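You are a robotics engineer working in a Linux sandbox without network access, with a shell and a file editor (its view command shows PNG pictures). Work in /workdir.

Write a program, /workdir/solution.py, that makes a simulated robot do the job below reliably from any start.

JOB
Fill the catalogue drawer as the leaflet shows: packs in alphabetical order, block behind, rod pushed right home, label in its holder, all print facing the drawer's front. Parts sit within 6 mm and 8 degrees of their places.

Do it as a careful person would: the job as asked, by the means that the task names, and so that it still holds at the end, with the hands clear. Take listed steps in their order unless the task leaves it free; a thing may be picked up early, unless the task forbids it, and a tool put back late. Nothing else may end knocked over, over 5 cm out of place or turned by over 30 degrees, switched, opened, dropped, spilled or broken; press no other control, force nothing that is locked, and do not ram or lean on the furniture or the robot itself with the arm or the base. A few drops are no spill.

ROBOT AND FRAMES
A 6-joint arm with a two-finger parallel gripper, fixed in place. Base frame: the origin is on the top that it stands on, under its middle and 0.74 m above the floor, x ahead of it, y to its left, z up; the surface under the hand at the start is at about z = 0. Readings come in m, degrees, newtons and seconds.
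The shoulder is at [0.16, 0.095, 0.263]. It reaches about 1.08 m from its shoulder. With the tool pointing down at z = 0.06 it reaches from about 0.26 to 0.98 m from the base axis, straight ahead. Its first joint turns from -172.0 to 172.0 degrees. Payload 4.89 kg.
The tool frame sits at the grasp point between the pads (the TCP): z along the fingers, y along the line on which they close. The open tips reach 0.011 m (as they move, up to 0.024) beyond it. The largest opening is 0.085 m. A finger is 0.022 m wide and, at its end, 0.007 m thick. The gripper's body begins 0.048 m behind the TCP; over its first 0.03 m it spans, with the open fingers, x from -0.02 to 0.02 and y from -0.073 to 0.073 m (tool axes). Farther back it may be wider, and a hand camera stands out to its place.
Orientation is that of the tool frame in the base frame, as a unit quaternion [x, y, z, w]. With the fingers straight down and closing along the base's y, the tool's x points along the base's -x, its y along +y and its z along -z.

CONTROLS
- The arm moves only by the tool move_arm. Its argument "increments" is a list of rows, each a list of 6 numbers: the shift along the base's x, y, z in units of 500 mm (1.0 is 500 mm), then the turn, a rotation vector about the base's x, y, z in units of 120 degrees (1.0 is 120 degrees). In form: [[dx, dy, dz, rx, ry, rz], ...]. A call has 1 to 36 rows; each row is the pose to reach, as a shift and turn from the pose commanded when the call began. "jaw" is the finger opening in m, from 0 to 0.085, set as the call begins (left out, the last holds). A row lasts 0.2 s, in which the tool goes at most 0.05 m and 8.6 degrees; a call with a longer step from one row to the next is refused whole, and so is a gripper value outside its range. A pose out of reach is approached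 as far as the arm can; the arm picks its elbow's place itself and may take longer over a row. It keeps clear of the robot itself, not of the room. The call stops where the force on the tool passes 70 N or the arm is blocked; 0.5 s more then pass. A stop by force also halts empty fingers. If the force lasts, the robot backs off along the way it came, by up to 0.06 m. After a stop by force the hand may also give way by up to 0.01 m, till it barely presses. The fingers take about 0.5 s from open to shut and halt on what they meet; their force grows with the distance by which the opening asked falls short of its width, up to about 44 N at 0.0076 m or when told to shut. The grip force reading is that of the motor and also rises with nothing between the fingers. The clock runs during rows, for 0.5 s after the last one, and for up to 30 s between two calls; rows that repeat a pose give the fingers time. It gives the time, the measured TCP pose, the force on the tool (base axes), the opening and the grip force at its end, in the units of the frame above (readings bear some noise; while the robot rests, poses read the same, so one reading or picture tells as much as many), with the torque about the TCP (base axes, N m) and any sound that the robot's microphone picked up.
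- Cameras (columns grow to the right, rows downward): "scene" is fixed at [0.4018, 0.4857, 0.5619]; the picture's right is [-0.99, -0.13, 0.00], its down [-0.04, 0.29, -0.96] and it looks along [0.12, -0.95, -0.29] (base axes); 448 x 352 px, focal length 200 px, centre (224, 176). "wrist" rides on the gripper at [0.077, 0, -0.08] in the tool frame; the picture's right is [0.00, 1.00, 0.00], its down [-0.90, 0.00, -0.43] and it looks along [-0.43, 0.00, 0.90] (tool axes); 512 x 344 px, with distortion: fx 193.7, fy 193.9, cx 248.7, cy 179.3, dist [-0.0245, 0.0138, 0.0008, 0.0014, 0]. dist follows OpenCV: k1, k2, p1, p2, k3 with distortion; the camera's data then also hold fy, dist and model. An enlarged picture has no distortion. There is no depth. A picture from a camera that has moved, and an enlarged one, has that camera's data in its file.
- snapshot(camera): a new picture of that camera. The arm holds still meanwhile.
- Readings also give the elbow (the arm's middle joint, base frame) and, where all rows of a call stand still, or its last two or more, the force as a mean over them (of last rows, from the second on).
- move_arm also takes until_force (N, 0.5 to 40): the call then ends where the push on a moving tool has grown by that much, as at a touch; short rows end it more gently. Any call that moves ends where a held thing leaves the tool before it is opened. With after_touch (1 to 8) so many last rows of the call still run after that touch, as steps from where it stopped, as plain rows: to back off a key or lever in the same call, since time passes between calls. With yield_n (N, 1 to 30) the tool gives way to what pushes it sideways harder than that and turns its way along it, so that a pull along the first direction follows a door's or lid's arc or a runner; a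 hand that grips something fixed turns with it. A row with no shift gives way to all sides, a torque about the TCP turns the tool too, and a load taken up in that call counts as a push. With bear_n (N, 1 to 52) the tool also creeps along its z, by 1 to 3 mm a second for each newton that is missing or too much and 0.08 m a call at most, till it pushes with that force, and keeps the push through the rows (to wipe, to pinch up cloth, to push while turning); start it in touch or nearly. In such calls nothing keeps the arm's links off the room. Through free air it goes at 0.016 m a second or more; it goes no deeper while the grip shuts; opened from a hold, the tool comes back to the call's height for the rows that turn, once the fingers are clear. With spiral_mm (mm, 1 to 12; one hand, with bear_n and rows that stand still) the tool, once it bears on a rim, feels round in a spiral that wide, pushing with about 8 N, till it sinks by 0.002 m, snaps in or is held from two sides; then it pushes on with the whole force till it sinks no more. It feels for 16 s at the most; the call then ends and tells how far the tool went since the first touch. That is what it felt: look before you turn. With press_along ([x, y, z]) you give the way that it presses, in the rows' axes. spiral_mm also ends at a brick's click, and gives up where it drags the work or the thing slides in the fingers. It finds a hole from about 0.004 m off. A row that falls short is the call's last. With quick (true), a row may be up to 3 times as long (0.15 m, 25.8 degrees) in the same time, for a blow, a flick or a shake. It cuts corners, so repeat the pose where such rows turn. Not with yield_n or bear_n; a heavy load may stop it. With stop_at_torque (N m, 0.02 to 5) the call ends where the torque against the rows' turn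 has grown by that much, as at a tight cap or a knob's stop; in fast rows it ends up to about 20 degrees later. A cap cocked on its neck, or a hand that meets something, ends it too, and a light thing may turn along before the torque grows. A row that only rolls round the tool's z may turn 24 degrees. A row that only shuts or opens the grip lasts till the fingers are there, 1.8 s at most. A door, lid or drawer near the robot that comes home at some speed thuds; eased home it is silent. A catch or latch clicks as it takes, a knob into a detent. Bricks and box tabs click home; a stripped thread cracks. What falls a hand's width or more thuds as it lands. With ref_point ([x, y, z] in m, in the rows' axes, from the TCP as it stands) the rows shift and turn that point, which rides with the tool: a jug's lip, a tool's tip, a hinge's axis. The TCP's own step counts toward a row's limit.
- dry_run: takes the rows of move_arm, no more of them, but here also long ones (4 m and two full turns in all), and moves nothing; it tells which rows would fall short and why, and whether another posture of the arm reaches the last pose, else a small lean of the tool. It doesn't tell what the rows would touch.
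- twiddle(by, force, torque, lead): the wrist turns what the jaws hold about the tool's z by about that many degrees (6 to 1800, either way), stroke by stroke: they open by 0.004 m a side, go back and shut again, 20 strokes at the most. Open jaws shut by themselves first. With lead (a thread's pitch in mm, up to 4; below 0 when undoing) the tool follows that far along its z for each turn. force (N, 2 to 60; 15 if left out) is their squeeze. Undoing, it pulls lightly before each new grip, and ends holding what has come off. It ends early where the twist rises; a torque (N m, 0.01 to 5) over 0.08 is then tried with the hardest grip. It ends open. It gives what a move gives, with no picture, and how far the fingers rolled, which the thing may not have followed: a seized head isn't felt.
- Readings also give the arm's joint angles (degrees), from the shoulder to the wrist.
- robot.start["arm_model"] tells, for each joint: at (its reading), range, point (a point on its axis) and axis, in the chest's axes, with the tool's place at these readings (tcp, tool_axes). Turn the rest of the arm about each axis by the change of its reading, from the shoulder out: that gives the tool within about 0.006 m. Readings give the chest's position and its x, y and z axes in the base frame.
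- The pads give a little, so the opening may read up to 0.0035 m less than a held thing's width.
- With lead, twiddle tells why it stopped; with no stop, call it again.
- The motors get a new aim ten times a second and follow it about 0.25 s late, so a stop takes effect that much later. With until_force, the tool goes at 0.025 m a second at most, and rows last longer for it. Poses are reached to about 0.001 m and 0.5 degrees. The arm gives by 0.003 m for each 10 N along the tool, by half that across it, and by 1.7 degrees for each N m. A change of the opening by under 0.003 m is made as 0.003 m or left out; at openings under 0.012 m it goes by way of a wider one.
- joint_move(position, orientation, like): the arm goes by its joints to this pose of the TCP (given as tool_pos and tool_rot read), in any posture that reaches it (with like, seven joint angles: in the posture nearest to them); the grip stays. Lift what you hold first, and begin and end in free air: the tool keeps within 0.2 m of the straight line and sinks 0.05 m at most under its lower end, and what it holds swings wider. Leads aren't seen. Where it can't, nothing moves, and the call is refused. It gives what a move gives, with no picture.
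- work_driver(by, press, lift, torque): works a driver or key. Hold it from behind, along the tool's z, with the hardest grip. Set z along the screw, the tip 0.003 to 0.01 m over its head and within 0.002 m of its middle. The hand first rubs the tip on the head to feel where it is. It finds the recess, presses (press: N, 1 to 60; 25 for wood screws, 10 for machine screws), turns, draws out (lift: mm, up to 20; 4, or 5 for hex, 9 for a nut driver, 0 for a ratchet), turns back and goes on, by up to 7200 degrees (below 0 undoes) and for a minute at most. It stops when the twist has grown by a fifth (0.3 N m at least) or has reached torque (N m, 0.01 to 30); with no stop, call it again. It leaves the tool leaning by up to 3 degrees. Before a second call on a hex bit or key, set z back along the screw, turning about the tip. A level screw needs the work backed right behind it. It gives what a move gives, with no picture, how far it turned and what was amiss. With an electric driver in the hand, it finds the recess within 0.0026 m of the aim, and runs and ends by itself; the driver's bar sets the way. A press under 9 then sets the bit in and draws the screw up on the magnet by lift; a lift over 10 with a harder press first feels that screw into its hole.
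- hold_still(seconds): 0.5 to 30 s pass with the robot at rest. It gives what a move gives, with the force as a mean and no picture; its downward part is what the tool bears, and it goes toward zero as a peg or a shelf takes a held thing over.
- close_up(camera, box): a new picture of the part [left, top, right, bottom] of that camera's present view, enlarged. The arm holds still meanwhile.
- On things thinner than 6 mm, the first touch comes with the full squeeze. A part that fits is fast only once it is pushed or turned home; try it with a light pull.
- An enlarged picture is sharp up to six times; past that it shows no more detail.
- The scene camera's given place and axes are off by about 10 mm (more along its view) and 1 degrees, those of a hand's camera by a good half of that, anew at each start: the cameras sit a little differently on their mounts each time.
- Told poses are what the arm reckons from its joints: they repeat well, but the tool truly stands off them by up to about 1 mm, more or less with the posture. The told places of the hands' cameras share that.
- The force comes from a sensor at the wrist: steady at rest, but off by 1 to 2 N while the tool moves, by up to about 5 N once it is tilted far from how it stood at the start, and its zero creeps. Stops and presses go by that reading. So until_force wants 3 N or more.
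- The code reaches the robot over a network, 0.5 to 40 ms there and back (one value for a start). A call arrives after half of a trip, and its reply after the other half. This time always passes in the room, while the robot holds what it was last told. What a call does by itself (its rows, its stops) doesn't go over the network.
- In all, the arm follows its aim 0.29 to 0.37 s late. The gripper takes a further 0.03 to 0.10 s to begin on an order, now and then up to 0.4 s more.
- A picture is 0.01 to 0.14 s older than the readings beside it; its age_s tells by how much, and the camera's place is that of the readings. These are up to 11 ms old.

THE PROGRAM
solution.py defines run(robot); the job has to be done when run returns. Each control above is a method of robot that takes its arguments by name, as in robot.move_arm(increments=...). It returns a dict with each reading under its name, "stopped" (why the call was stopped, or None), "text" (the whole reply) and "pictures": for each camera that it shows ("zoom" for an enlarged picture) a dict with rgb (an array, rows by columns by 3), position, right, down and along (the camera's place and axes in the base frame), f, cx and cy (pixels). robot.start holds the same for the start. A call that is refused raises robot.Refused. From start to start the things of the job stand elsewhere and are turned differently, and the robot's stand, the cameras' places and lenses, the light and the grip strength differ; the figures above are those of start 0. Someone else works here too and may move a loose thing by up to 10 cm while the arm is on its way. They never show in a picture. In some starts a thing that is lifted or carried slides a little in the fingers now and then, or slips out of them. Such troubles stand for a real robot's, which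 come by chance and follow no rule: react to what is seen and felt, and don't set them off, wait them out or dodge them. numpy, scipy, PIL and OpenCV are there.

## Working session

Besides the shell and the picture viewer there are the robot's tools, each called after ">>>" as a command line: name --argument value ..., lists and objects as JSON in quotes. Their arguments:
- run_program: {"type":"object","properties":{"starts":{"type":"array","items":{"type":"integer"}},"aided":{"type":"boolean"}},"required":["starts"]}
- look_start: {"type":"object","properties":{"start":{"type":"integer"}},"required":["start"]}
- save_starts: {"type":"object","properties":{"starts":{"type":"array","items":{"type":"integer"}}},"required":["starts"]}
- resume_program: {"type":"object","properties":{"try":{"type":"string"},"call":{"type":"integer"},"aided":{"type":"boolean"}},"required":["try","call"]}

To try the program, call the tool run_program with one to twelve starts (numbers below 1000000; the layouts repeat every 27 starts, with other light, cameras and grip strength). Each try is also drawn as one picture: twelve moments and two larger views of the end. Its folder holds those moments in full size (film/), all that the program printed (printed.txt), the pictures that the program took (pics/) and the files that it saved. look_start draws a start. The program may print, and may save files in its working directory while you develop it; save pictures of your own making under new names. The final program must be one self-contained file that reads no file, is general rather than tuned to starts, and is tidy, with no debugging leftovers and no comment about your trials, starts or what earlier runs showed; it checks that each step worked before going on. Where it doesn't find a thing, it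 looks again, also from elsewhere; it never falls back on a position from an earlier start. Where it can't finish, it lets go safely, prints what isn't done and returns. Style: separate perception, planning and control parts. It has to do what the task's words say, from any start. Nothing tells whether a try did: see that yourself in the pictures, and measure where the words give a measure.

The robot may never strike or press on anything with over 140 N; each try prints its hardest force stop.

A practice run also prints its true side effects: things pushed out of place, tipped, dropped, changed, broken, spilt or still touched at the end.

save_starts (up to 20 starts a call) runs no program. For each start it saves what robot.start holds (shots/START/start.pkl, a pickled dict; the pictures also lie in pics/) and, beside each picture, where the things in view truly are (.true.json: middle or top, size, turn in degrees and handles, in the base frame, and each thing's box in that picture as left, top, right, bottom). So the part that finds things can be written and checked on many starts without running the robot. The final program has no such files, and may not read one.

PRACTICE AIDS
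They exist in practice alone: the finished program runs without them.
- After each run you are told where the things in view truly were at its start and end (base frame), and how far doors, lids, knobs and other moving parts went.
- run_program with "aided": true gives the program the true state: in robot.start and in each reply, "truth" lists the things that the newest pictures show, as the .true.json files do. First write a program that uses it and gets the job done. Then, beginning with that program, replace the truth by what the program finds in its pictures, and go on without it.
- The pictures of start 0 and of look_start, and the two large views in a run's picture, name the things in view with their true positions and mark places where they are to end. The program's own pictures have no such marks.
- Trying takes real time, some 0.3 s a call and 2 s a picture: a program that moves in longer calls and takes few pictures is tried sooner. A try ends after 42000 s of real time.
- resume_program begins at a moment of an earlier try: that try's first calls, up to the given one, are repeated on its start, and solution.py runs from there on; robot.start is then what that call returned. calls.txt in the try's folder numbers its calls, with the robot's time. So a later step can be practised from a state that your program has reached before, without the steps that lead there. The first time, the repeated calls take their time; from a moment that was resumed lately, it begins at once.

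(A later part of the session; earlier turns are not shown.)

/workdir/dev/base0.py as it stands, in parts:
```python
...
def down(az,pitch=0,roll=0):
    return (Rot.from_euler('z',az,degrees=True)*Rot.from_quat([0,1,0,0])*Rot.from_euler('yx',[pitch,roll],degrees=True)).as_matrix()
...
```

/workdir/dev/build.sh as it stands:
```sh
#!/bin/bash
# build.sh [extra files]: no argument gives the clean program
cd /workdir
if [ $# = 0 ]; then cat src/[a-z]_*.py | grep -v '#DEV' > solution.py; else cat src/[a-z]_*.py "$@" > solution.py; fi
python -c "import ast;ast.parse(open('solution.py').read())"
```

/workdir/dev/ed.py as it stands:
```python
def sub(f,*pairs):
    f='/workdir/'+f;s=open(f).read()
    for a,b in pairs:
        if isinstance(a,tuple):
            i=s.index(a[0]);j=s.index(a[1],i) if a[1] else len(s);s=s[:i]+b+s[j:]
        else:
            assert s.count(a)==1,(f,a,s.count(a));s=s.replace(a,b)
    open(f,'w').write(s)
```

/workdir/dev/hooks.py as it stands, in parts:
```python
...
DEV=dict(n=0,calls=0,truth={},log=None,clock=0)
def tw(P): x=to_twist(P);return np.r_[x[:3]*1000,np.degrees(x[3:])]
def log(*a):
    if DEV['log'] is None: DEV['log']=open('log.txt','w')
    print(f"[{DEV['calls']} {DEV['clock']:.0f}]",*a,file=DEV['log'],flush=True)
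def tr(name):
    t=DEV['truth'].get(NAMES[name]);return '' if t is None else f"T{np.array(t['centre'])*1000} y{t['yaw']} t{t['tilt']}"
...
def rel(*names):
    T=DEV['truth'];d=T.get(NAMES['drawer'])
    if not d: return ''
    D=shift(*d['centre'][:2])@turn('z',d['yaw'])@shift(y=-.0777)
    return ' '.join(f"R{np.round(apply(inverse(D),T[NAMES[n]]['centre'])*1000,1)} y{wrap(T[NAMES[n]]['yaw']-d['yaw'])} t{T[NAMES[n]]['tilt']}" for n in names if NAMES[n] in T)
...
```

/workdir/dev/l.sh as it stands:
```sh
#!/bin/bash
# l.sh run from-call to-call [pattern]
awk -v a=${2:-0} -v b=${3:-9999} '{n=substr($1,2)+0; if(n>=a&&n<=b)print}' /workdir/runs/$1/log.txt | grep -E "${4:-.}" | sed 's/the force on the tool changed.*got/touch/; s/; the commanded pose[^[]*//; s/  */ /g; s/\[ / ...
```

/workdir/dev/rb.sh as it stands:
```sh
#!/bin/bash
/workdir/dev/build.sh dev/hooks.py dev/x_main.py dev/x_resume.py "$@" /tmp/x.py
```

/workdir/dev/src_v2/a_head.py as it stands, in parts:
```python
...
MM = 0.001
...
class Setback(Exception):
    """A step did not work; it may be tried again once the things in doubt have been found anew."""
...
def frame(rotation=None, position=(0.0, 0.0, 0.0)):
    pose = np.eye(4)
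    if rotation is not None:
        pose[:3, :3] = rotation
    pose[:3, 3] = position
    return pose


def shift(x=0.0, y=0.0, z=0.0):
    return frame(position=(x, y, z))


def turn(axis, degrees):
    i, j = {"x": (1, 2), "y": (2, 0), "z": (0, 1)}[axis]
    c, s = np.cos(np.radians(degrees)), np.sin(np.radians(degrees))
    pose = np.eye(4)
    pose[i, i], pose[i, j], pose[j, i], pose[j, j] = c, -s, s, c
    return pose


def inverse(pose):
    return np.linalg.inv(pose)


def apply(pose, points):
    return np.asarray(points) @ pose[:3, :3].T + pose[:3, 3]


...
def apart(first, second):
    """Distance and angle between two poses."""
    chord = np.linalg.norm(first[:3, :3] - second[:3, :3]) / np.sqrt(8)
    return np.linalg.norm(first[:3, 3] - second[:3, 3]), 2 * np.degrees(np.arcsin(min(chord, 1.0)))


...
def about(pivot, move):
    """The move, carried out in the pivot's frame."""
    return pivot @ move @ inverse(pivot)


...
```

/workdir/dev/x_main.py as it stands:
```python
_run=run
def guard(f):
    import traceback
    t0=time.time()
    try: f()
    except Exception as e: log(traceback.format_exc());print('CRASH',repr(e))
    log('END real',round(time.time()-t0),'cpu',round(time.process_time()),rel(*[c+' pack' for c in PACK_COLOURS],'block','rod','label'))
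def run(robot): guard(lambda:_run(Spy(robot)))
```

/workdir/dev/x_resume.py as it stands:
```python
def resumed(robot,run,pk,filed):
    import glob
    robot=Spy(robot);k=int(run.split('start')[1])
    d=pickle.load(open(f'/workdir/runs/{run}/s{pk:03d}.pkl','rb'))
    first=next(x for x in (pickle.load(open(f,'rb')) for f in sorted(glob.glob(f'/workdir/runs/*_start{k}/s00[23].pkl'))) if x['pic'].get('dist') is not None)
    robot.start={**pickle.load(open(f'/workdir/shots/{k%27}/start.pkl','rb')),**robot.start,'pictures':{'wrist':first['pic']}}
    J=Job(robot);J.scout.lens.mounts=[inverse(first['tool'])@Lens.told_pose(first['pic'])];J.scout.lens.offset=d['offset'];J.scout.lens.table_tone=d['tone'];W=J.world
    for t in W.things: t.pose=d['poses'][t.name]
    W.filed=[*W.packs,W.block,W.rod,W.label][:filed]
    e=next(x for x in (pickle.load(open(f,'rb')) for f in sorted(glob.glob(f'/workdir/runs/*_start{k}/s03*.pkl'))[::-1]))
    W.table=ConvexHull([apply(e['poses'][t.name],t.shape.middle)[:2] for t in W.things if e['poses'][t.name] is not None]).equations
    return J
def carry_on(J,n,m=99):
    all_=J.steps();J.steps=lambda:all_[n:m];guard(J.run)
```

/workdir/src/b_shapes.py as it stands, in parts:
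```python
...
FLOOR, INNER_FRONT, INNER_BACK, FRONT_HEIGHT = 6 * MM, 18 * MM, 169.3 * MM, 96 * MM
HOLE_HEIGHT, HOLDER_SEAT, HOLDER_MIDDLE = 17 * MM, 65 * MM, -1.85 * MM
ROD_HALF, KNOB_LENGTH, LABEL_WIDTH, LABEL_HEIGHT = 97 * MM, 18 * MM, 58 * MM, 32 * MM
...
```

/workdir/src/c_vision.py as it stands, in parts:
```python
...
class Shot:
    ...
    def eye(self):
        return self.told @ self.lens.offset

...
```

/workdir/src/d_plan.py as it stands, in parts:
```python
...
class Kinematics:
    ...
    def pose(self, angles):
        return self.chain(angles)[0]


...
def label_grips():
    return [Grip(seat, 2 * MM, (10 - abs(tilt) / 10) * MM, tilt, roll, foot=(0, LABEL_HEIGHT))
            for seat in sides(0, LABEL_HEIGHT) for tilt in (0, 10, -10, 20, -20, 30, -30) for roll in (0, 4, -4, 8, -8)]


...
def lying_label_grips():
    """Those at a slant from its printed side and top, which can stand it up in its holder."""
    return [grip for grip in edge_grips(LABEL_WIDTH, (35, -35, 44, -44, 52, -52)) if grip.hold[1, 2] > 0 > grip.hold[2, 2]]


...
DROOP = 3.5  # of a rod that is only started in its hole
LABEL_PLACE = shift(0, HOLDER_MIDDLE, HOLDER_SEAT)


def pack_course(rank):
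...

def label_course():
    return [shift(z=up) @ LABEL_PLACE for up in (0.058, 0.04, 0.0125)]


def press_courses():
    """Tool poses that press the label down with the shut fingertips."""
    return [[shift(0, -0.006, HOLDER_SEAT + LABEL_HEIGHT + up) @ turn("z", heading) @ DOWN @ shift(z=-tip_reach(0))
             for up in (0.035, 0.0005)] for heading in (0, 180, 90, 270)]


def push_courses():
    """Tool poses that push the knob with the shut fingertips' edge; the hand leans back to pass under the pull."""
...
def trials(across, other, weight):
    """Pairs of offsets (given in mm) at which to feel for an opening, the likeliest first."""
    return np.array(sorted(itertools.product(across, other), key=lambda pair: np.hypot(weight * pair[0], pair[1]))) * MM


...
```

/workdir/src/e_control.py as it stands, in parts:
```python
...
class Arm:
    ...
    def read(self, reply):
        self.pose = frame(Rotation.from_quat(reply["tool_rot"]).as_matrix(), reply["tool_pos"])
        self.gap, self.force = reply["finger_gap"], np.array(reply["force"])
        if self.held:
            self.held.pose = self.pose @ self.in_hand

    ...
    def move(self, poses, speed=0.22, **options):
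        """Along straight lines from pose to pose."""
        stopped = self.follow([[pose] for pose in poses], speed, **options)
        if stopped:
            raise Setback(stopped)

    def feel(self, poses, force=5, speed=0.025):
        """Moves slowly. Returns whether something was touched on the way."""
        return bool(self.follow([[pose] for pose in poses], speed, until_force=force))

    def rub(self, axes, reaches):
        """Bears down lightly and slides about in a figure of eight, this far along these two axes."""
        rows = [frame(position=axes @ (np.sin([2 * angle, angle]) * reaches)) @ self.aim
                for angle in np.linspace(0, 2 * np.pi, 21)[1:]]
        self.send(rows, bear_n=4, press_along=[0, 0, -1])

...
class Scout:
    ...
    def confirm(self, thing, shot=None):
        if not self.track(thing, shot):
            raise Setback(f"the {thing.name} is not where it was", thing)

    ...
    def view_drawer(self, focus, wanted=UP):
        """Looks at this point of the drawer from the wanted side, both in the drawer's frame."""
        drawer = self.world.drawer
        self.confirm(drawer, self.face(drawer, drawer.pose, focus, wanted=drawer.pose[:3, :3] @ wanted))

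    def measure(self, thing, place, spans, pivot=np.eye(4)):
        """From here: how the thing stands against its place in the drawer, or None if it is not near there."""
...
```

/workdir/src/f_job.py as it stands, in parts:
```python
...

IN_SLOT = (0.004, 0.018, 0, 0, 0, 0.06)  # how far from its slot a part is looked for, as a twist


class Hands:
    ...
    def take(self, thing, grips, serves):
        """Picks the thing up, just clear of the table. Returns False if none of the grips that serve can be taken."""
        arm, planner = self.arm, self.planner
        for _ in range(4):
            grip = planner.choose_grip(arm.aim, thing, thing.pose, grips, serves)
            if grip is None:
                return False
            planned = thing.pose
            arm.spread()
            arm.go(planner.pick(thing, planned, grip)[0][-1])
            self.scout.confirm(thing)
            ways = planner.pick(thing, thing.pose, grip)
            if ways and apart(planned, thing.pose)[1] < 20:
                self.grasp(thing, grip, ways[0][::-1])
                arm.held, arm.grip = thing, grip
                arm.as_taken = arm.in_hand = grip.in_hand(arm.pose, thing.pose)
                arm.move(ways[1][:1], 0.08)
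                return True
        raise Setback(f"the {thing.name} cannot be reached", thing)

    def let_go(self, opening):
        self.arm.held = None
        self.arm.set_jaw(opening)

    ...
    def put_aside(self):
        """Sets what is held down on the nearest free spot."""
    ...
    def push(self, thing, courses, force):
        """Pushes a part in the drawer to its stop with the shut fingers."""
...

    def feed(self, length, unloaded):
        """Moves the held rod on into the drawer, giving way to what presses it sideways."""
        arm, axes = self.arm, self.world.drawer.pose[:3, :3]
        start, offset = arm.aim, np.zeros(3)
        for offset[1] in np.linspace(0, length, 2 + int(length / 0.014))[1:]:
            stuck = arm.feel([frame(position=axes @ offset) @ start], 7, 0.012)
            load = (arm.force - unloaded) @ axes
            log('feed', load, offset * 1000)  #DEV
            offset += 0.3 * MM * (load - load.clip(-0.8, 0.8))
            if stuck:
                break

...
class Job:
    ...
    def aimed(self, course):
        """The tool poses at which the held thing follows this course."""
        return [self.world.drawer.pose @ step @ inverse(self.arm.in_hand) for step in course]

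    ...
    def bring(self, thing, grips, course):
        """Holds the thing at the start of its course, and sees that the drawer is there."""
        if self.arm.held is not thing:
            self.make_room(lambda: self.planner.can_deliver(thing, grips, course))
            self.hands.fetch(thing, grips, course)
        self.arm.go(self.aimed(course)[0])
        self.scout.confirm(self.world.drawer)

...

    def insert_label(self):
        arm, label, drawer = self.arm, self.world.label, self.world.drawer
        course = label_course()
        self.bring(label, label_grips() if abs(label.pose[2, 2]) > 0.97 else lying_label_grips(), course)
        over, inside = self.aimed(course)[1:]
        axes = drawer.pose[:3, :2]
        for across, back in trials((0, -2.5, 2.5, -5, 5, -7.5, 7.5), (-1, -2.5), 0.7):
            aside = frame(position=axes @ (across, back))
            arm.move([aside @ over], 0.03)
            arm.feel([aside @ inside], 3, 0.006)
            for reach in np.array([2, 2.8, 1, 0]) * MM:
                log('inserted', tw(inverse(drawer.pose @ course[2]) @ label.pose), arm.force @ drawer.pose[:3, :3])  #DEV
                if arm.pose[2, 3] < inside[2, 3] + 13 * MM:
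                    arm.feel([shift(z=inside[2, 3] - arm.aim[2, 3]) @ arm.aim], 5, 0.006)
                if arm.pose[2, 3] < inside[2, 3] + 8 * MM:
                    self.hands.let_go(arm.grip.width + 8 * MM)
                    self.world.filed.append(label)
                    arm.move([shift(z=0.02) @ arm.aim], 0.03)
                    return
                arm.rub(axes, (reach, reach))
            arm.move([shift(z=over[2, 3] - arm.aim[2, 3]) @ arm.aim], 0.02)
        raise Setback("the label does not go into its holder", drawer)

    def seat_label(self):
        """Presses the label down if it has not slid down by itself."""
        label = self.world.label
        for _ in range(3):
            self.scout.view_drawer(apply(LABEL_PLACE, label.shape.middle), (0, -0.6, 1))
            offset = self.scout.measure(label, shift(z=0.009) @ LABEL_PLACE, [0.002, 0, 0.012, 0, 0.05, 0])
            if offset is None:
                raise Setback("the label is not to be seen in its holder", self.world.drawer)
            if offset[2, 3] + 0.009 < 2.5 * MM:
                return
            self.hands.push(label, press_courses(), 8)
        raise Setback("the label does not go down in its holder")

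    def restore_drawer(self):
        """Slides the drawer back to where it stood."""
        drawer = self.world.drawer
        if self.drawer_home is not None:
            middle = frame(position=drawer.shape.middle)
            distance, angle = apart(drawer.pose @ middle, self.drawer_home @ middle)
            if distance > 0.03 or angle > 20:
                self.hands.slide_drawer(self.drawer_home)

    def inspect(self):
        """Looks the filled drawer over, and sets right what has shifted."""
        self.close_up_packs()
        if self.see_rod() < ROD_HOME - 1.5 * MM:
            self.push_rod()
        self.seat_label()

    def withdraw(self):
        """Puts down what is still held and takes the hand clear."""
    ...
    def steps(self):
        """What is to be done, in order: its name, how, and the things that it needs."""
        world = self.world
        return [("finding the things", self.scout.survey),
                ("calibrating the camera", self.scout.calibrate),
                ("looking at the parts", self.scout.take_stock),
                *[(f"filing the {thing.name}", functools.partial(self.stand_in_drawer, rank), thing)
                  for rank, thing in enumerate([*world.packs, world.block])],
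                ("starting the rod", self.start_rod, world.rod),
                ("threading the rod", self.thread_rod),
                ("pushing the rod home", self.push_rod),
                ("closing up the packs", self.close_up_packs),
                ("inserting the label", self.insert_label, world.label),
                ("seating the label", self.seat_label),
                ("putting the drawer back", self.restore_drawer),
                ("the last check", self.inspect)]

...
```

View /workdir/pics/m.png

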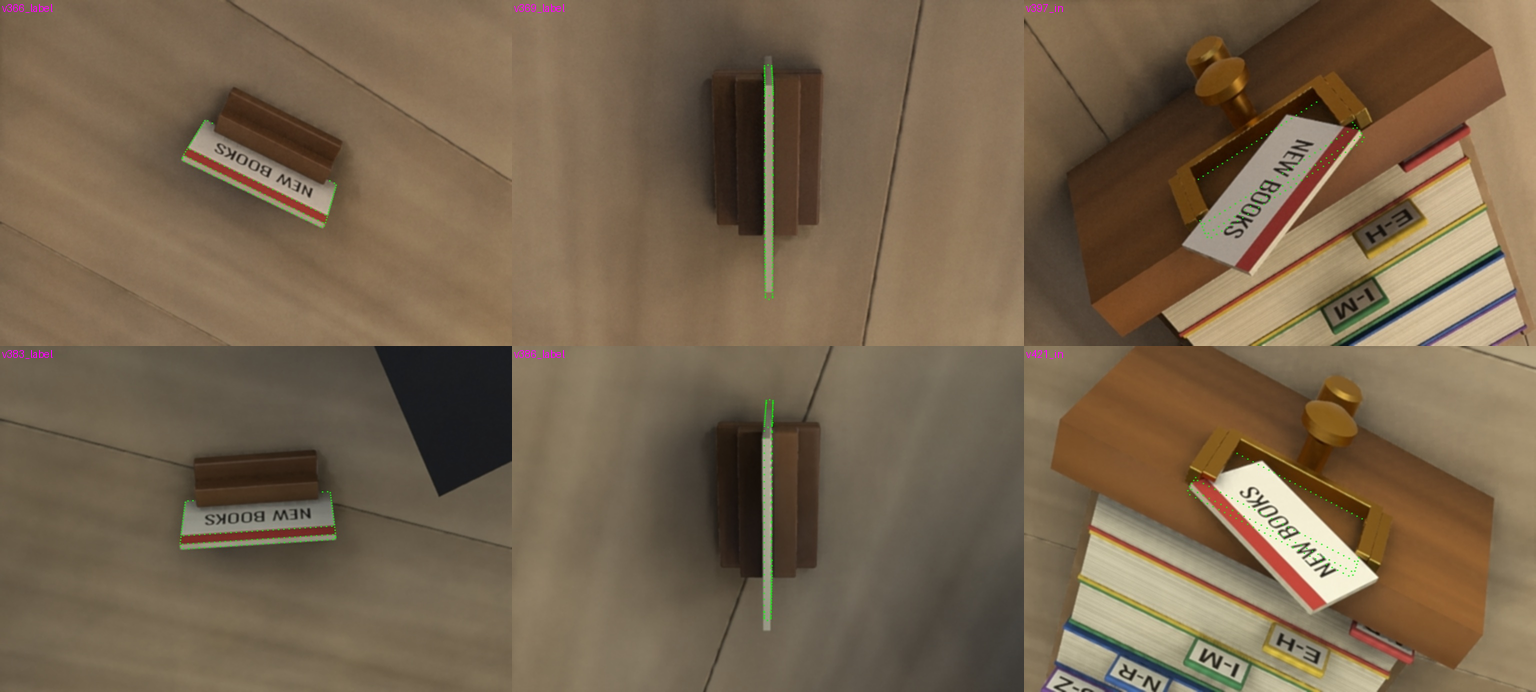

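```bash
cd /workdir && cat > /tmp/e.py <<'EOF'
exec(open('/workdir/dev/ed.py').read())
sub('src/f_job.py',
('''            self.scout.confirm(thing)
            ways =''','''            self.scout.confirm(thing)
            if thing.shape.is_sheet and apart(planned, thing.pose)[0] < 5 * MM:
                thing.pose = planned  # a sheet is measured poorly from its edge
            ways ='''),
(('    def insert_label(self):','    def restore_drawer('),'''    def insert_label(self):
        arm, label, drawer = self.arm, self.world.label, self.world.drawer
        course = label_course()
        self.bring(label, label_grips() if abs(label.pose[2, 1]) < 0.25 else lying_label_grips(), course)
        over, inside = self.aimed(course)[1:]
        axes = drawer.pose[:3, :2]
        for offset in trials((0, -2.5, 2.5, -5, 5, -7.5, 7.5), (-1, -2.5), 0.7):
            aside = frame(position=axes @ offset)
            arm.move([aside @ over], 0.03)
            if self.label_enters(aside @ inside):
                self.hands.let_go(arm.grip.width + 8 * MM)
                self.world.filed.append(label)
                arm.move([shift(z=0.02) @ arm.aim], 0.03)
                return
            arm.move([shift(z=over[2, 3] - arm.aim[2, 3]) @ arm.aim], 0.02)
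            if not arm.grip.thin:
                self.hands.level(frame(position=axes @ (0, 0.009)) @ over)
        raise Setback("the label does not go into its holder", drawer)

    def label_enters(self, inside):
        """Lowers the label to this tool pose; where it meets the holder's rim, rubs it about."""
        arm = self.arm
        arm.feel([inside], 3, 0.003)
        for reach in np.array([2, 2.8, 0]) * MM:
            log('inserted', tw(inverse(self.world.drawer.pose @ label_course()[2]) @ arm.held.pose), arm.force @ self.world.drawer.pose[:3, :3], np.array(DEV['reply']['moment']) @ self.world.drawer.pose[:3, :3] * 1000)  #DEV
            if arm.pose[2, 3] < inside[2, 3] + 12 * MM:
                arm.feel([shift(z=inside[2, 3] - arm.aim[2, 3]) @ arm.aim], 5, 0.006)
                return arm.pose[2, 3] < inside[2, 3] + 6 * MM
            if reach:
                arm.rub(self.world.drawer.pose[:3, :2], reach)
        return False

    def fit_label(self):
        """Puts the label in its holder, and presses it down if it has not slid down by itself."""
        world, label = self.world, self.world.label
        if label not in world.filed:
            self.insert_label()
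        for _ in range(3):
            self.scout.view_drawer(apply(LABEL_PLACE, label.shape.middle), (0, -0.6, 1))
            raised = shift(z=0.011) @ LABEL_PLACE
            offset = self.scout.measure(label, raised, IN_HOLDER, frame(position=label.shape.middle))
            if offset is None or apart(offset, np.eye(4))[1] > 10:
                world.filed.remove(label)
                raise Setback("the label does not sit in its holder", label if offset is None else world.drawer)
            if (raised @ offset)[2, 3] < HOLDER_SEAT + 2.5 * MM:
                return
            self.hands.push(label, press_courses(), 8)
        world.filed.remove(label)
        raise Setback("the label does not go down in its holder")

'''),
('''        self.seat_label()

''','''        self.fit_label()

'''),
('''                ("inserting the label", self.insert_label, world.label),
                ("seating the label", self.seat_label),
''','''                ("fitting the label", self.fit_label, world.label),
'''),
('("the last check", self.inspect)','("the last check", self.inspect, world.label)'),
('''IN_SLOT = (0.004, 0.018, 0, 0, 0, 0.06)  # how far from its slot a part is looked for, as a twist
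''','''# How far from its place in the drawer a part is looked for, as a twist.
IN_SLOT, IN_HOLDER = (0.004, 0.018, 0, 0, 0, 0.06), (0.008, 0, 0.014, 0, 0.6, 0)
'''),
('''    def feed(self, length, unloaded):
''','''    def level(self, pose):
        """From this pose, presses what is held on the flat top below, which turns it straight in the fingers."""
        self.arm.move([pose], 0.03)
        self.arm.feel([shift(z=-0.015) @ pose], 9, 0.006)
        log('levelled', (self.arm.pose[2, 3] - pose[2, 3]) * 1000)  #DEV
        self.arm.move([pose], 0.03)

    def feed(self, length, unloaded):
'''))
sub('src/e_control.py',('def rub(self, axes, reaches):','def rub(self, axes, reach):'),('* reaches))','* reach))'),('bear_n=4, press_along','bear_n=3, press_along'))
EOF
python /tmp/e.py; cat > /tmp/x.py <<'EOF'
def run(robot):
    J=resumed(robot,'048_start123',396,8); carry_on(J,13,14)
EOF
dev/rb.sh
```

```text
(no output)
```

>>> resume_program --try "048_start123" --call 396 --aided true

```text
start 123: the program ran to its end; ended at 800 s after 32 calls; force stops 0; side effects: none; picture: runs/049_start123/film.png
truly, at the start (base frame, m): oak catalogue drawer middle [0.264, 0.481, 0.048], turned 2.0 degrees; red card pack middle [0.404, 0.272, 0.046], turned -88.0 degrees; yellow card pack middle [0.179, 0.908, 0.046], turned -106.0 degrees; green card pack middle [0.484, 0.707, 0.046], turned -81.0 degrees; blue card pack middle [0.194, 0.657, 0.046], turned 134.0 degrees; purple card pack middle [0.399, 0.906, 0.046], turned -97.0 degrees; follower block middle [0.361, 0.694, 0.048], turned 169.0 degrees; brass card rod middle [0.064, 0.217, 0.02], turned -20.0 degrees; drawer label middle [0.359, 0.114, 0.022], turned -85.0 degrees; catalogue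 leaflet middle [0.591, 0.401, 0.133], turned -98.0 degrees; slotted label stand middle [0.359, 0.114, 0.007], turned -85.0 degrees; rod rest middle [0.063, 0.216, 0.012], turned -110.0 degrees
truly, at the end (base frame, m): oak catalogue drawer middle [0.264, 0.485, 0.048], turned 2.0 degrees; red card pack middle [0.267, 0.439, 0.052], turned 2.0 degrees; yellow card pack middle [0.265, 0.463, 0.052], turned 2.0 degrees; green card pack middle [0.264, 0.487, 0.052], turned 2.0 degrees; blue card pack middle [0.263, 0.514, 0.052], turned 2.0 degrees; purple card pack middle [0.263, 0.539, 0.052], turned 2.0 degrees; follower block middle [0.261, 0.562, 0.054], turned -178.0 degrees; brass card rod middle [0.264, 0.486, 0.017], turned 2.0 degrees; drawer label middle [0.267, 0.405, 0.081], turned 2.0 degrees; catalogue leaflet middle [0.591, 0.401, 0.133], turned -98.0 degrees; slotted label stand middle [0.359, 0.114, 0.007], turned -85.0 degrees; rod rest middle [0.062, 0.217, 0.012], turned -110.0 degrees
The drawer is filled.
```

```bash
cd /workdir && dev/l.sh $(ls runs | tail -1) | cut -c1-170 | head -50
```

```text
[0 0] STEP fit_label cpu 1
[3 749] accept drawer [0.53] [264.18 484.57 48.37] 2.1 T[264. 485. 48.] y2.0 t0
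[4 749] measure label 0.45 [12.5 0. 11.35 -0. -32.32 0. ] R[5.2 -2.5 101. ] y3.0 t30
[4 749] SETBACK the label does not sit in its holder
[7 755] accept drawer [0.63] [263.94 484.76 48.37] 2.1 T[264. 485. 48.] y2.0 t0
[10 760] accept label [0.43] [270.73 404.99 101.27] 2.6 [0.53 -0. 0.85] T[272. 405. 101.] y5.0 t30
[13 763] accept label [0.71] [270.1 406.21 101.27] 4.7 [0.53 -0. 0.85] T[272. 405. 101.] y5.0 t30
[16 772] gripped label 0.002 [-0.7 -0.4 0. ] [0.01 0.22 0.12 -0.15 -0.09 -0.13]
[21 777] accept drawer [0.56] [263.46 484.8 48.25] 2.1 T[264. 485. 48.] y2.0 t0
[23 784] STOP row 20: touch [-1.0, -0.1, 0.6] [0.2668, 0.4045, 0.142] 0.002
[23 784] inserted [0.45 -0.92 18.19 0.05 -0.15 0.04] [-1. -0.06 0.6 ] [33.26 -181.34 -30.17]
[24 789] inserted [0.28 -0.6 8.59 0.05 -0.04 0.04] [-0.99 0.34 -0.1 ] [-14.47 -119.53 -10.12]
[31 800] accept drawer [0.56] [264.21 484.73 48.33] 2.1 T[264. 485. 48.] y2.0 t0
[32 800] measure label 0.82 [0.01 -0.04 -11.74 -0. -0.33 0. ] R[0.2 -2.4 81. ] y0.0 t0
[32 800] STEP withdraw cpu 4
[32 800] END real 39 cpu 4 R[1.4 31.6 52. ] y0.0 t0 R[0.2 55.7 52. ] y0.0 t0 R[0.1 79.7 52. ] y0.0 t0 R[0. 106.7 52. ] y0.0 t0 R[0.9 131.7 52. ] y0.0 t0 R[-0.3 154.8 54. 
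```

```bash
cd /workdir && cat > /tmp/x.py <<'EOF'
def run(robot):
    J=resumed(robot,'048_start123',363,7)
    def f():
        arm,label,drawer=J.arm,J.world.label,J.world.drawer;course=label_course();J.bring(label,label_grips(),course)
        over,inside=J.aimed(course)[1:];axes=drawer.pose[:3,:2]
        for err in (2.5,-2.5,4.5,-4.5,1.5,-1.5):
            for offset in trials((0, -2.5, 2.5, -5, 5, -7.5, 7.5), (-1, -2.5), 0.7)[:9]:
                aside=frame(position=axes@(offset+(err*MM,0)));arm.move([aside@over],0.03)
                ok=J.label_enters(aside@inside);J.robot.snapshot(camera='wrist');log('TRIAL',err,offset*1000,ok,rel('label'))
                arm.move([shift(z=over[2,3]-arm.aim[2,3])@arm.aim],0.02);J.hands.level(frame(position=axes@(0,0.009))@over)
                if ok: break
    guard(f)
EOF
dev/rb.sh
```

```text
(no output)
```

>>> resume_program --try "048_start123" --call 363 --aided true

```text
start 123: the program ran to its end; ended at 1275 s after 237 calls; force stops 0; side effects: file label is still touched; picture: runs/050_start123/film.png
truly, at the start (base frame, m): oak catalogue drawer middle [0.264, 0.481, 0.048], turned 2.0 degrees; red card pack middle [0.404, 0.272, 0.046], turned -88.0 degrees; yellow card pack middle [0.179, 0.908, 0.046], turned -106.0 degrees; green card pack middle [0.484, 0.707, 0.046], turned -81.0 degrees; blue card pack middle [0.194, 0.657, 0.046], turned 134.0 degrees; purple card pack middle [0.399, 0.906, 0.046], turned -97.0 degrees; follower block middle [0.361, 0.694, 0.048], turned 169.0 degrees; brass card rod middle [0.064, 0.217, 0.02], turned -20.0 degrees; drawer label middle [0.359, 0.114, 0.022], turned -85.0 degrees; catalogue leaflet middle [0.591, 0.401, 0.133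], turned -98.0 degrees; slotted label stand middle [0.359, 0.114, 0.007], turned -85.0 degrees; rod rest middle [0.063, 0.216, 0.012], turned -110.0 degrees
truly, at the end (base frame, m): oak catalogue drawer middle [0.263, 0.485, 0.048], turned 2.0 degrees; red card pack middle [0.265, 0.438, 0.052], turned 1.0 degrees; yellow card pack middle [0.264, 0.462, 0.052], turned 1.0 degrees; green card pack middle [0.263, 0.486, 0.052], turned 1.0 degrees; blue card pack middle [0.262, 0.514, 0.052], turned 1.0 degrees; purple card pack middle [0.262, 0.538, 0.052], turned 1.0 degrees; follower block middle [0.26, 0.562, 0.054], turned -179.0 degrees; brass card rod middle [0.263, 0.486, 0.017], turned 1.0 degrees; drawer label middle [0.268, 0.416, 0.129], turned 3.0 degrees; rod rest middle [0.062, 0.217, 0.012], turned -110.0 degrees; catalogue leaflet middle [0.591, 0.401, 0.133], turned -98.0 degrees; slotted label stand middle [0.359, 0.114, 0.007], turned -85.0 degrees
```

```bash
cd /workdir && dev/l.sh $(ls runs | tail -1) 0 999 'TRIAL|inserted|levelled|SETB' | sed -E 's/^\[[0-9 ]*\] //; s/inserted \[(\S+ \S+ \S+)[^]]*\]/ in \1/' | cut -c1-100 | head -90
```

```text
 in 1.98 -0.77 17.27 [-0.6 -0.08 0.2 ] [45.08 -131.78 -10.08]
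 in 2.16 -1.17 16.87 [-2.36 -1.41 3.1 ] [1.73 -220.19 -40.14]
 in 1.75 -1.55 16.17 [-2.98 -2.09 5.5 ] [-7.13 -189.83 -60.13]
TRIAL 2.5 [0. -1.] False R[3.2 -3.5 110. ] y0.0 t2
levelled -9.721965344335032
 in 0.5 -0.31 16.67 [-0.7 -0.07 -0. ] [45.46 -121.78 -20.07]
 in 0.78 -0.4 15.87 [-0.87 -1.87 2.8 ] [4.37 -150.23 -60.1 ]
 in 0.66 -0.71 15.17 [-2.3 -2.62 3.2 ] [122.78 -194.71 -60.11]
TRIAL 2.5 [-2.5 -1. ] False R[4.6 -2.4 110. ] y1.0 t3
levelled -10.321965344335048
 in 5.51 -0.29 16.17 [-0.1 0.1 0.3] [38.85 -31.47 -20.01]
 in 5.19 -0.68 15.97 [-2.34 -1.11 3.3 ] [-26.37 -169.11 -30.12]
 in 4.78 -0.77 15.57 [-1.93 -0.73 3.2 ] [-44.1 -108.39 -40.08]
TRIAL 2.5 [2.5 -1. ] False R[8.6 -2.5 111. ] y1.0 t1
levelled -10.721965344335032
 in 2.53 -2.19 15.77 [-0.28 0.41 0.3 ] [-41.47 -38.46 -20.03]
 in 2.81 -2.79 15.37 [-2.34 -1.01 3. ] [-4.88 -129.89 -30.09]
 in 2.42 -2.58 15.07 [-2.83 -0.7 4.1 ] [-76.71 -177.22 -40.13]
TRIAL 2.5 [0. -2.5] False R[6.6 -4.4 111. ] y1.0 t1
levelled -11.121965344335043
 in -0.09 -2.69 15.37 [-0.73 -0.67 0.5 ] [105.41 -124.05 -0.06]
 in -0. -2.79 14.97 [-1.94 -1.13 3.3 ] [26.6 -91.04 -40.06]
 in -1.31 -3.73 14.17 [-5.13 -3.41 5. ] [-202.87 -72.45 39.91]
TRIAL 2.5 [-2.5 -2.5] False R[3.6 -5.4 110. ] y2.0 t3
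levelled -11.721965344335034
 in 6.33 -1.45 14.57 [-1.32 -0.55 0.2 ] [92.04 -213.61 -0.12]
 in 6.33 -1.46 14.47 [-2.23 -0.72 4. ] [-54.85 -128.02 -20.09]
 in 6.43 -1.36 14.37 [-2.74 -0.9 4.2 ] [-25.99 -159.11 -40.11]
TRIAL 2.5 [2.5 -2.5] False R[10.6 -2.5 111. ] y1.0 t0
levelled -11.721965344335034
 in -2.62 -0.7 13.27 [-0.97 0.74 0.2 ] [-85.58 -146.89 -0.11]
 in -2.43 -0.98 0.27 [-1.25 -1.25 -0.5 ] [223.45 -178.52 -0.08]
TRIAL 2.5 [-5. -1.] True R[-0.8 -2.3 97. ] y0.0 t0
levelled -11.821965344335023
 in -2.13 -0.89 0.27 [-0.59 0.32 -0.5 ] [-42.6 -68.45 -0.05]
TRIAL -2.5 [0. -1.] True R[-0.8 -2.3 97. ] y0.0 t0
levelled -12.021965344335028
 in 4.76 -0.56 14.47 [-0.89 0.23 -0.6 ] [14.35 -150.63 -20.1 ]
 in 4.84 -1.26 14.07 [-2.43 -0.71 3.2 ] [-76.7 -177.2 -60.13]
 in 4.84 -1.17 13.87 [-2.84 -1. 3. ] [2.86 -190.2 -60.12]
TRIAL 4.5 [0. -1.] False R[6.2 -2.6 111. ] y0.0 t1
levelled -12.121965344335045
 in 2.12 -0.18 14.27 [-0.4 0.11 0.4 ] [6.23 -100.31 -0.07]
 in 1.9 -0.87 13.87 [-2.23 -0.72 2.8 ] [-35.61 -148.75 -30.1 ]
 in 1.71 -0.56 13.47 [-2.12 -0.52 3. ] [-64.08 -107.63 -50.08]
TRIAL 4.5 [-2.5 -1. ] False R[4.2 -2.5 110. ] y0.0 t2
levelled -12.821965344335023
 in 7.57 -0.76 13.57 [-0.6 0.02 -0. ] [16.98 -80.7 -0.05]
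 in 7.65 -0.87 13.47 [-1.85 -1.23 2.1 ] [-4.12 -109.89 -50.07]
 in 7.24 -1.15 13.17 [-1.81 -0.23 2.6 ] [-123.29 -85.4 -40.08]
TRIAL 4.5 [2.5 -1. ] False R[9.2 -2.7 111. ] y0.0 t1
levelled -12.821965344335023
 in 4.13 -2.17 13.27 [-0.8 -0.07 -0.1 ] [15.85 -110.67 -10.07]
 in 4.73 -2.27 13.17 [-1.62 -0.44 2.6 ] [-77.84 -207.19 -40.15]
 in 4.53 -2.37 12.87 [-2.91 -0.29 2.9 ] [-76.71 -177.22 -40.13]
TRIAL 4.5 [0. -2.5] False R[6.2 -3.6 111. ] y0.0 t1
levelled -13.321965344335023
 in 1.64 -2.06 12.97 [-0.69 0.33 -0.1 ] [-24.87 -129.16 -0.09]
 in 1.5 -3.04 12.47 [-2.73 -0.8 2.3 ] [-118.93 -235.65 -70.18]
 in 1.19 -3.13 11.97 [-3.96 -1.56 5.9 ] [-17.88 -209.44 -50.14]
TRIAL 4.5 [-2.5 -2.5] False R[3.1 -4.5 108. ] y0.0 t11
levelled -11.921965344335039
 in 7.86 -1.79 7.77 [-1.3 0.15 -0.1 ] [-18.26 -219.46 -20.15]
TRIAL 4.5 [2.5 -2.5] False R[10.2 -2.7 108. ] y0.0 t8
levelled -12.721965344335034
 in 0.59 -0.41 7.17 [-0.99 0.34 -0.4 ] [-75.96 -157.24 -20.12]
TRIAL 4.5 [-5. -1.] False R[2.2 -1.4 108. ] y1.0 t7
levelled -12.821965344335023
 in 10. -0.26 8.07 [-0.8 0.03 -0.6 ] [5.11 -130.29 9.91]
TRIAL 4.5 [5. -1.] False R[12.2 -1.8 109. ] y1.0 t7
levelled -13.121965344335045
 in 0.13 -1.99 6.97 [-0.8 0.03 -0.7 ] [14.35 -150.64 -10.1 ]
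TRIAL 4.5 [-5. -2.5] False R[2.2 -3.4 108. ] y1.0 t8
levelled -13.02196534433503
 in -3.21 -0.26 6.07 [-0.6 0.02 -0.2 ] [-13.75 -99.55 -10.07]
TRIAL -4.5 [0. -1.] True R[-1.8 -2.3 107. ] y1.0 t8
levelled -13.121965344335045
 in 2.58 -0.58 6.67 [-0.88 0.53 -0.9 ] [-65.59 -147.62 -30.11]
TRIAL 1.5 [0. -1.] False R[4.2 -1.5 108. ] y1.0 t8
levelled -13.121965344335045
 in 0.1 -0.19 6.27 [-1.01 -0.26 -0.3 ] [4.74 -140.26 -20.09]
TRIAL 1.5 [-2.5 -1. ] False R[2.2 -1.4 107. ] y1.0 t8
levelled -13.121965344335045
 in 4.69 -0.46 6.67 [-0.98 0.64 0. ] [-75.96 -157.26 -0.12]
TRIAL 1.5 [2.5 -1. ] False R[7.2 -1.6 108. ] y1.0 t8
levelled -13.42196534433504
 in 2.35 -1.47 6.47 [-0.39 0.32 -0.4 ] [-43.35 -88.42 -20.07]
TRIAL 1.5 [0. -2.5] False R[4.2 -2.5 108. ] y1.0 t8
levelled -13.52196534433503
 in -0.24 -1.18 5.87 [-0.82 -0.57 -0.5 ] [74.3 -152.91 9.91]
```

```bash
cd /workdir && cat > /tmp/e.py <<'EOF'
exec(open('/workdir/dev/ed.py').read())
sub('src/d_plan.py',
(('def label_course():','def press_courses('),'''def label_course():
    """The label is first stood on the front's top, which shows where its lower edge is. Then it dips one
    corner into the holder, runs along to the holder's side, turns level about that corner and goes down."""
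    dipped = LABEL_PLACE @ about(shift(x=LABEL_WIDTH / 2), turn("y", 11))
    return [*(shift(0, INNER_FRONT / 2, FRONT_HEIGHT + up) for up in (0.028, -0.005)),
            *(shift(x * MM, y * MM, up * MM) @ dipped for x, y, up in
              ((-9, -2.5, 42), (-9, -2.5, 25.5), (-9, 0.9, 25.5), (LABEL_OVERRUN / MM, 0.9, 25.5))),
            *(shift(z=up * MM) @ LABEL_PLACE for up in (25.5, 12.5))]


'''),
('''LABEL_PLACE = shift(0, HOLDER_MIDDLE, HOLDER_SEAT)
''','''LABEL_PLACE = shift(0, HOLDER_MIDDLE, HOLDER_SEAT)
LABEL_OVERRUN = 7 * MM  # how far past its place the label may go in feeling for the holder's side
'''))
sub('src/f_job.py',
(('    def level(self, pose):','    def feed('),''),
(('        over, inside = self.aimed(course)[1:]\n','    def fit_label('),'''        for back in np.array([0, 1.2, -1.2, 2.4]) * MM:
            if self.label_enters([shift(y=back) @ step for step in course]):
                self.hands.let_go(arm.grip.width + 8 * MM)
                self.world.filed.append(label)
                arm.move([shift(z=0.02) @ arm.aim], 0.03)
                return
            arm.move([shift(z=0.02) @ arm.aim], 0.02)
        self.hands.put_aside()
        raise Setback("the label does not go into its holder", drawer, label)

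    def label_enters(self, course):
        """Takes the held label along its course by touch. Returns whether it went into the holder."""
        arm, label, axes = self.arm, self.world.label, self.world.drawer.pose[:3, :3]
        arm.move(self.aimed(course)[:1], 0.05)
        if arm.feel(self.aimed(course)[1:2], 3.5, 0.006):
            arm.in_hand = inverse(arm.pose) @ shift(z=FRONT_HEIGHT - label.pose[2, 3]) @ label.pose
        log('stood', (label.pose[2, 3] - FRONT_HEIGHT) * 1000)  #DEV
        over, dipped, at_back, past_side, level, inside = self.aimed(course)[2:]
        arm.move([shift(z=0.008) @ arm.aim, over], 0.03)
        if arm.feel([dipped], 4, 0.012):
            return False
        arm.move([at_back], 0.005)
        arm.feel([past_side], 3.5, 0.005)
        aside = frame(position=axes[:, 0] * ((arm.pose - past_side)[:3, 3] @ axes[:, 0] + LABEL_OVERRUN - 0.8 * MM))
        log('side', aside[:3, 3] @ axes * 1000, arm.force @ axes)  #DEV
        arm.feel([aside @ level, aside @ inside], 3, 0.004)
        for reach in np.array([2, 2.8, 0]) * MM:
            log('inserted', tw(inverse(self.world.drawer.pose @ course[-1]) @ label.pose), arm.force @ axes)  #DEV
            if apart(arm.pose, aside @ inside)[0] < 0.011:
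                arm.feel([aside @ inside], 5, 0.006)
                return apart(arm.pose, aside @ inside)[0] < 0.007
            if reach:
                arm.rub(axes[:, :2], (MM, reach))
        return False

'''))
sub('src/e_control.py',('def rub(self, axes, reach):','def rub(self, axes, reaches):'),('* reach))','* reaches))'))
EOF
python /tmp/e.py; cat > /tmp/x.py <<'EOF'
def run(robot):
    J=resumed(robot,'048_start123',363,7)
    def f():
        arm,label,drawer=J.arm,J.world.label,J.world.drawer;course=label_course();J.bring(label,label_grips(),course)
        for err in ((0,0),(2.5,0),(-2.5,0),(4,.8),(-4,-.8),(0,1),(0,-1)):
            ok=J.label_enters([shift(err[0]*MM,err[1]*MM)@s for s in course]);J.robot.snapshot(camera='wrist');log('TRIAL',err,ok,rel('label'),tr('drawer'))
            arm.move([shift(z=.02)@arm.aim],0.02)
    guard(f)
EOF
dev/rb.sh
```

```text
(no output)
```

>>> resume_program --try "048_start123" --call 363 --aided true

```text
start 123: the program ran to its end; ended at 910 s after 89 calls; force stops 0; side effects: file label is still touched; picture: runs/051_start123/film.png
truly, at the start (base frame, m): oak catalogue drawer middle [0.264, 0.481, 0.048], turned 2.0 degrees; red card pack middle [0.404, 0.272, 0.046], turned -88.0 degrees; yellow card pack middle [0.179, 0.908, 0.046], turned -106.0 degrees; green card pack middle [0.484, 0.707, 0.046], turned -81.0 degrees; blue card pack middle [0.194, 0.657, 0.046], turned 134.0 degrees; purple card pack middle [0.399, 0.906, 0.046], turned -97.0 degrees; follower block middle [0.361, 0.694, 0.048], turned 169.0 degrees; brass card rod middle [0.064, 0.217, 0.02], turned -20.0 degrees; drawer label middle [0.359, 0.114, 0.022], turned -85.0 degrees; catalogue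 leaflet middle [0.591, 0.401, 0.133], turned -98.0 degrees; slotted label stand middle [0.359, 0.114, 0.007], turned -85.0 degrees; rod rest middle [0.063, 0.216, 0.012], turned -110.0 degrees
truly, at the end (base frame, m): oak catalogue drawer middle [0.265, 0.485, 0.048], turned 3.0 degrees; red card pack middle [0.268, 0.439, 0.052], turned 2.0 degrees; yellow card pack middle [0.266, 0.463, 0.052], turned 2.0 degrees; green card pack middle [0.265, 0.487, 0.052], turned 2.0 degrees; blue card pack middle [0.263, 0.514, 0.052], turned 2.0 degrees; purple card pack middle [0.263, 0.539, 0.052], turned 2.0 degrees; follower block middle [0.261, 0.563, 0.054], turned -178.0 degrees; brass card rod middle [0.265, 0.486, 0.017], turned 2.0 degrees; drawer label middle [0.268, 0.406, 0.115], turned 2.0 degrees; rod rest middle [0.062, 0.217, 0.012], turned -110.0 degrees; catalogue leaflet middle [0.591, 0.401, 0.133], turned -98.0 degrees; slotted label stand middle [0.359, 0.114, 0.007], turned -85.0 degrees
```

```bash
cd /workdir && cat > dev/lab.sh <<'EOF'
#!/bin/bash
cd /workdir; dev/l.sh ${1:-$(ls runs | tail -1)} 0 9999 'TRIAL|inserted|stood|side|SETB|Error' | sed -E 's/^\[[0-9 ]*\] //; s/(stood \S{4})\S*/\1/' | cut -c1-100 | head -90
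EOF
chmod +x dev/lab.sh; dev/lab.sh
```

```text
stood -0.1
side [-0.44 0. 0. ] [-0.41 -0.38 -1.1 ]
inserted [-0.26 0.11 15.55 -0.13 2.8 -0.04] [-0.79 0.23 3. ]
inserted [1. 0.38 1.63 -0.03 2. -0.04] [-0.99 0.24 -0.1 ]
TRIAL (0, 0) True R[0.2 -1.4 94. ] y0.0 t1 T[264. 485. 48.] y2.0 t0
stood 0.20
side [-2.88 0. 0. ] [-2.31 -0.12 -0.3 ]
inserted [-3.03 -0.16 0.2 0.17 0.28 -0.04] [-0.3 0.11 0.2 ]
TRIAL (2.5, 0) True R[0.2 -2.4 94. ] y0.0 t0 T[264. 485. 48.] y2.0 t0
stood -0.0
side [2.42 -0. -0. ] [-0.31 -0.19 -0.4 ]
inserted [2.44 0.48 15.45 0.1 2.8 0.07] [-0.73 -0.88 3. ]
inserted [3.6 -0.03 1.63 -0.14 2.23 0.07] [-1. 0.04 -0.1 ]
TRIAL (-2.5, 0) True R[-2.1 -1.3 95. ] y-1.0 t0 T[265. 485. 48.] y3.0 t0
stood -0.1
side [-6.01 0. 0. ] [-0.64 -0.98 -0.9 ]
inserted [-6.22 0.62 16.13 0.04 5.79 0.19] [-0.36 -1.69 -0. ]
inserted [-5.55 0.29 14.1 0.27 5.43 0.19] [0.67 -0.83 2.4 ]
inserted [-5.14 0.38 13.21 0.15 5.55 0.19] [0.01 -2.51 3.7 ]
TRIAL (4, 0.8) False R[0.3 -0.4 107. ] y0.0 t8 T[264. 485. 48.] y2.0 t0
stood 0.70
side [5.13 -0. -0. ] [-4.13 -0.65 0.5 ]
inserted [5.33 0.58 0.3 0.16 -0.18 -0.16] [-1.3 0.05 -0.5 ]
TRIAL (-4, -0.8) True R[1.2 -2.4 95. ] y0.0 t2 T[264. 485. 48.] y2.0 t0
stood 0.09
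side [1.15 -0. -0. ] [-0.25 -1.39 -0.2 ]
inserted [0.93 0.27 14.35 -0.24 2.58 0.07] [-1.04 -1.06 -0.7 ]
inserted [1.9 0.14 2.83 -0.03 2. -0.16] [-0.13 -3.4 1.5 ]
TRIAL (0, 1) True R[-1.1 -0.4 95. ] y0.0 t3 T[265. 485. 48.] y3.0 t0
stood 0.59
side [1.28 -0. -0. ] [-0.7 -0.07 -1.1 ]
inserted [1.45 0.68 0.5 -0.06 0.17 -0.16] [-1.3 -0.05 -0.7 ]
TRIAL (0, -1) True R[-1.1 -1.3 96. ] y-1.0 t3 T[265. 485. 48.] y3.0 t0
```

```bash
cd /workdir && cat > /tmp/e.py <<'EOF'
exec(open('/workdir/dev/ed.py').read())
sub('src/d_plan.py',('*(shift(z=up * MM) @ LABEL_PLACE for up in (25.5, 12.5))]','*(shift(0, -0.4 * MM, up * MM) @ LABEL_PLACE for up in (25.5, 12.5))]'))
sub('src/f_job.py',(' + LABEL_OVERRUN - 0.8 * MM))',' + LABEL_OVERRUN))'))
EOF
python /tmp/e.py; dev/rb.sh
```

```text
(no output)
```

>>> resume_program --try "048_start123" --call 363 --aided true

```text
start 123: the program ran to its end; ended at 911 s after 86 calls; force stops 0; side effects: file label is still touched; picture: runs/052_start123/film.png
truly, at the start (base frame, m): oak catalogue drawer middle [0.264, 0.481, 0.048], turned 2.0 degrees; red card pack middle [0.404, 0.272, 0.046], turned -88.0 degrees; yellow card pack middle [0.179, 0.908, 0.046], turned -106.0 degrees; green card pack middle [0.484, 0.707, 0.046], turned -81.0 degrees; blue card pack middle [0.194, 0.657, 0.046], turned 134.0 degrees; purple card pack middle [0.399, 0.906, 0.046], turned -97.0 degrees; follower block middle [0.361, 0.694, 0.048], turned 169.0 degrees; brass card rod middle [0.064, 0.217, 0.02], turned -20.0 degrees; drawer label middle [0.359, 0.114, 0.022], turned -85.0 degrees; catalogue leaflet middle [0.591, 0.401, 0.133], turned -98.0 degrees; slotted label stand middle [0.359, 0.114, 0.007],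 turned -85.0 degrees; rod rest middle [0.063, 0.216, 0.012], turned -110.0 degrees
truly, at the end (base frame, m): oak catalogue drawer middle [0.266, 0.485, 0.048], turned 3.0 degrees; red card pack middle [0.269, 0.439, 0.052], turned 3.0 degrees; yellow card pack middle [0.267, 0.463, 0.052], turned 3.0 degrees; green card pack middle [0.266, 0.487, 0.052], turned 3.0 degrees; blue card pack middle [0.264, 0.514, 0.052], turned 3.0 degrees; purple card pack middle [0.263, 0.538, 0.052], turned 3.0 degrees; follower block middle [0.261, 0.562, 0.054], turned -177.0 degrees; brass card rod middle [0.266, 0.486, 0.017], turned 3.0 degrees; drawer label middle [0.266, 0.404, 0.126], turned 2.0 degrees; rod rest middle [0.062, 0.217, 0.012], turned -110.0 degrees; catalogue leaflet middle [0.591, 0.401, 0.133], turned -98.0 degrees; slotted label stand middle [0.359, 0.114, 0.007], turned -85.0 degrees
```

```bash
cd /workdir && dev/lab.sh; grep -l "gripped label 0.05" runs/*/log.txt; for r in 041_start14; do dev/l.sh $r 0 999 'label|STEP' | cut -c1-120 | tail -14; head -3 runs/$r/calls.txt; done
```

```text
stood 0.00
side [0.32 -0. -0. ] [-1.01 -0.36 -0.3 ]
inserted [-0.01 0.38 0.34 0.15 -0.04 0.1 ] [-1.61 -0.24 -0.4 ]
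TRIAL (0, 0) True R[0.2 -1.4 94. ] y0.0 t0 T[264. 485. 48.] y2.0 t0
stood 0.09
side [-1.78 0. 0. ] [-1.12 -0.46 -1.4 ]
inserted [-2.32 -0.11 -0.16 -0.08 -0.03 -0.01] [-0.91 -0.17 0.4 ]
TRIAL (2.5, 0) True R[0.2 -2.4 94. ] y0.0 t0 T[264. 485. 48.] y2.0 t0
stood -0.2
side [3.67 -0. -0. ] [-0.33 -0.89 -0.7 ]
inserted [3.29 0.34 0.44 0.26 -0.04 -0.01] [-1.11 -0.26 0.1 ]
TRIAL (-2.5, 0) True R[-1.1 -1.3 94. ] y-1.0 t0 T[265. 485. 48.] y3.0 t0
stood 0.10
side [-3.42 0. 0. ] [-0.9 -0.07 -1.1 ]
inserted [-3.29 -0.14 0.74 0.04 -0.03 -0.01] [-0.41 -0.39 -0.2 ]
TRIAL (4, 0.8) True R[-0.1 -1.4 88. ] y-1.0 t1 T[265. 485. 48.] y3.0 t0
stood 6.69
side [0.63 -0. -0. ] [-2.49 0.39 -0.2 ]
inserted [0.85 0.54 15.59 -0.03 2.6 0.1 ] [-0.49 0.32 2.4 ]
inserted [1.65 0.03 14.77 0.19 2.14 0.22] [0.77 -0.73 2. ]
inserted [1.55 0.53 13.98 0.19 2.37 0.22] [-0.82 -0.57 4.7 ]
TRIAL (-4, -0.8) False R[-3.2 -2.2 108. ] y-1.0 t6 T[265. 485. 48.] y3.0 t0
stood 1.30
side [3.14 -0. -0. ] [-0.51 -0.18 -0.8 ]
inserted [2.61 -0.01 0.14 -0.2 -0.15 -0.13] [-1.28 0.45 -0.4 ]
TRIAL (0, 1) True R[0.9 -1.5 96. ] y-1.0 t4 T[265. 485. 48.] y3.0 t0
stood -0.0
side [-0.92 0. 0. ] [-1.27 0.75 -0.7 ]
inserted [-0.46 0.28 13.54 -0.31 -0.03 -0.24] [-1.09 0.24 -0.5 ]
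inserted [-0.78 -0.21 12.44 -0.31 -0.03 -0.24] [-1. 0.13 1.7 ]
inserted [-0.88 -0.2 11.94 -0.31 -0.03 -0.24] [-0.91 -0.27 2.6 ]
TRIAL (0, -1) False R[-4.2 -3.2 108. ] y-1.0 t7 T[266. 485. 48.] y3.0 t0
runs/035_start9/log.txt
runs/037_start6/log.txt
runs/039_start14/log.txt
runs/041_start14/log.txt
[0 0] STEP insert_label cpu 0
[2 1196] accept label [0.65] [345.51 77.58 1.01] -168.9 [0. -1. 0.] T[347. 77. 1.] y-169.0 t90
[4 1199] accept label [0.61] [346.04 78.34 1.02] -169.2 [0. -1. 0.] T[347. 77. 1.] y-169.0 t90
[10 1215] gripped label 0.058 [-1.3 -0.9 -0.1] [-0.93 -0.26 -0.77 0.19 0.14 0.1 ]
[20 1242] STEP seat_label cpu 1
[25 1248] measure label 0.64 [0.36 0.03 -7.56 0. -0.01 0. ] R[0. -0.7 81. ] y0.0 t0
[25 1248] STEP restore_drawer cpu 2
[34 1270] STEP inspect cpu 2
[45 1280] measure label 0.57 [-0.53 -0.04 -8.64 -0. -0.2 0. ] R[-0.7 -1.4 81. ] y0.0 t0
[45 1280] STEP withdraw cpu 4
1 2.3 s move_arm
2 2.3 s snapshot
3 4.4 s move_arm
```

```bash
cd /workdir && sed -i 's/(-9, 0.9, 25.5), (LABEL_OVERRUN \/ MM, 0.9, 25.5)/(-9, 1.3, 25.5), (LABEL_OVERRUN \/ MM, 1.3, 25.5)/' src/d_plan.py && cat > /tmp/x.py <<'EOF'
def run(robot):
    J=resumed(robot,'048_start123',363,7)
    def f():
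        J.bring(J.world.label,label_grips(),label_course());J.hands.put_aside()
    guard(f);carry_on(J,13,14)
EOF
dev/rb.sh
```

```text
(no output)
```

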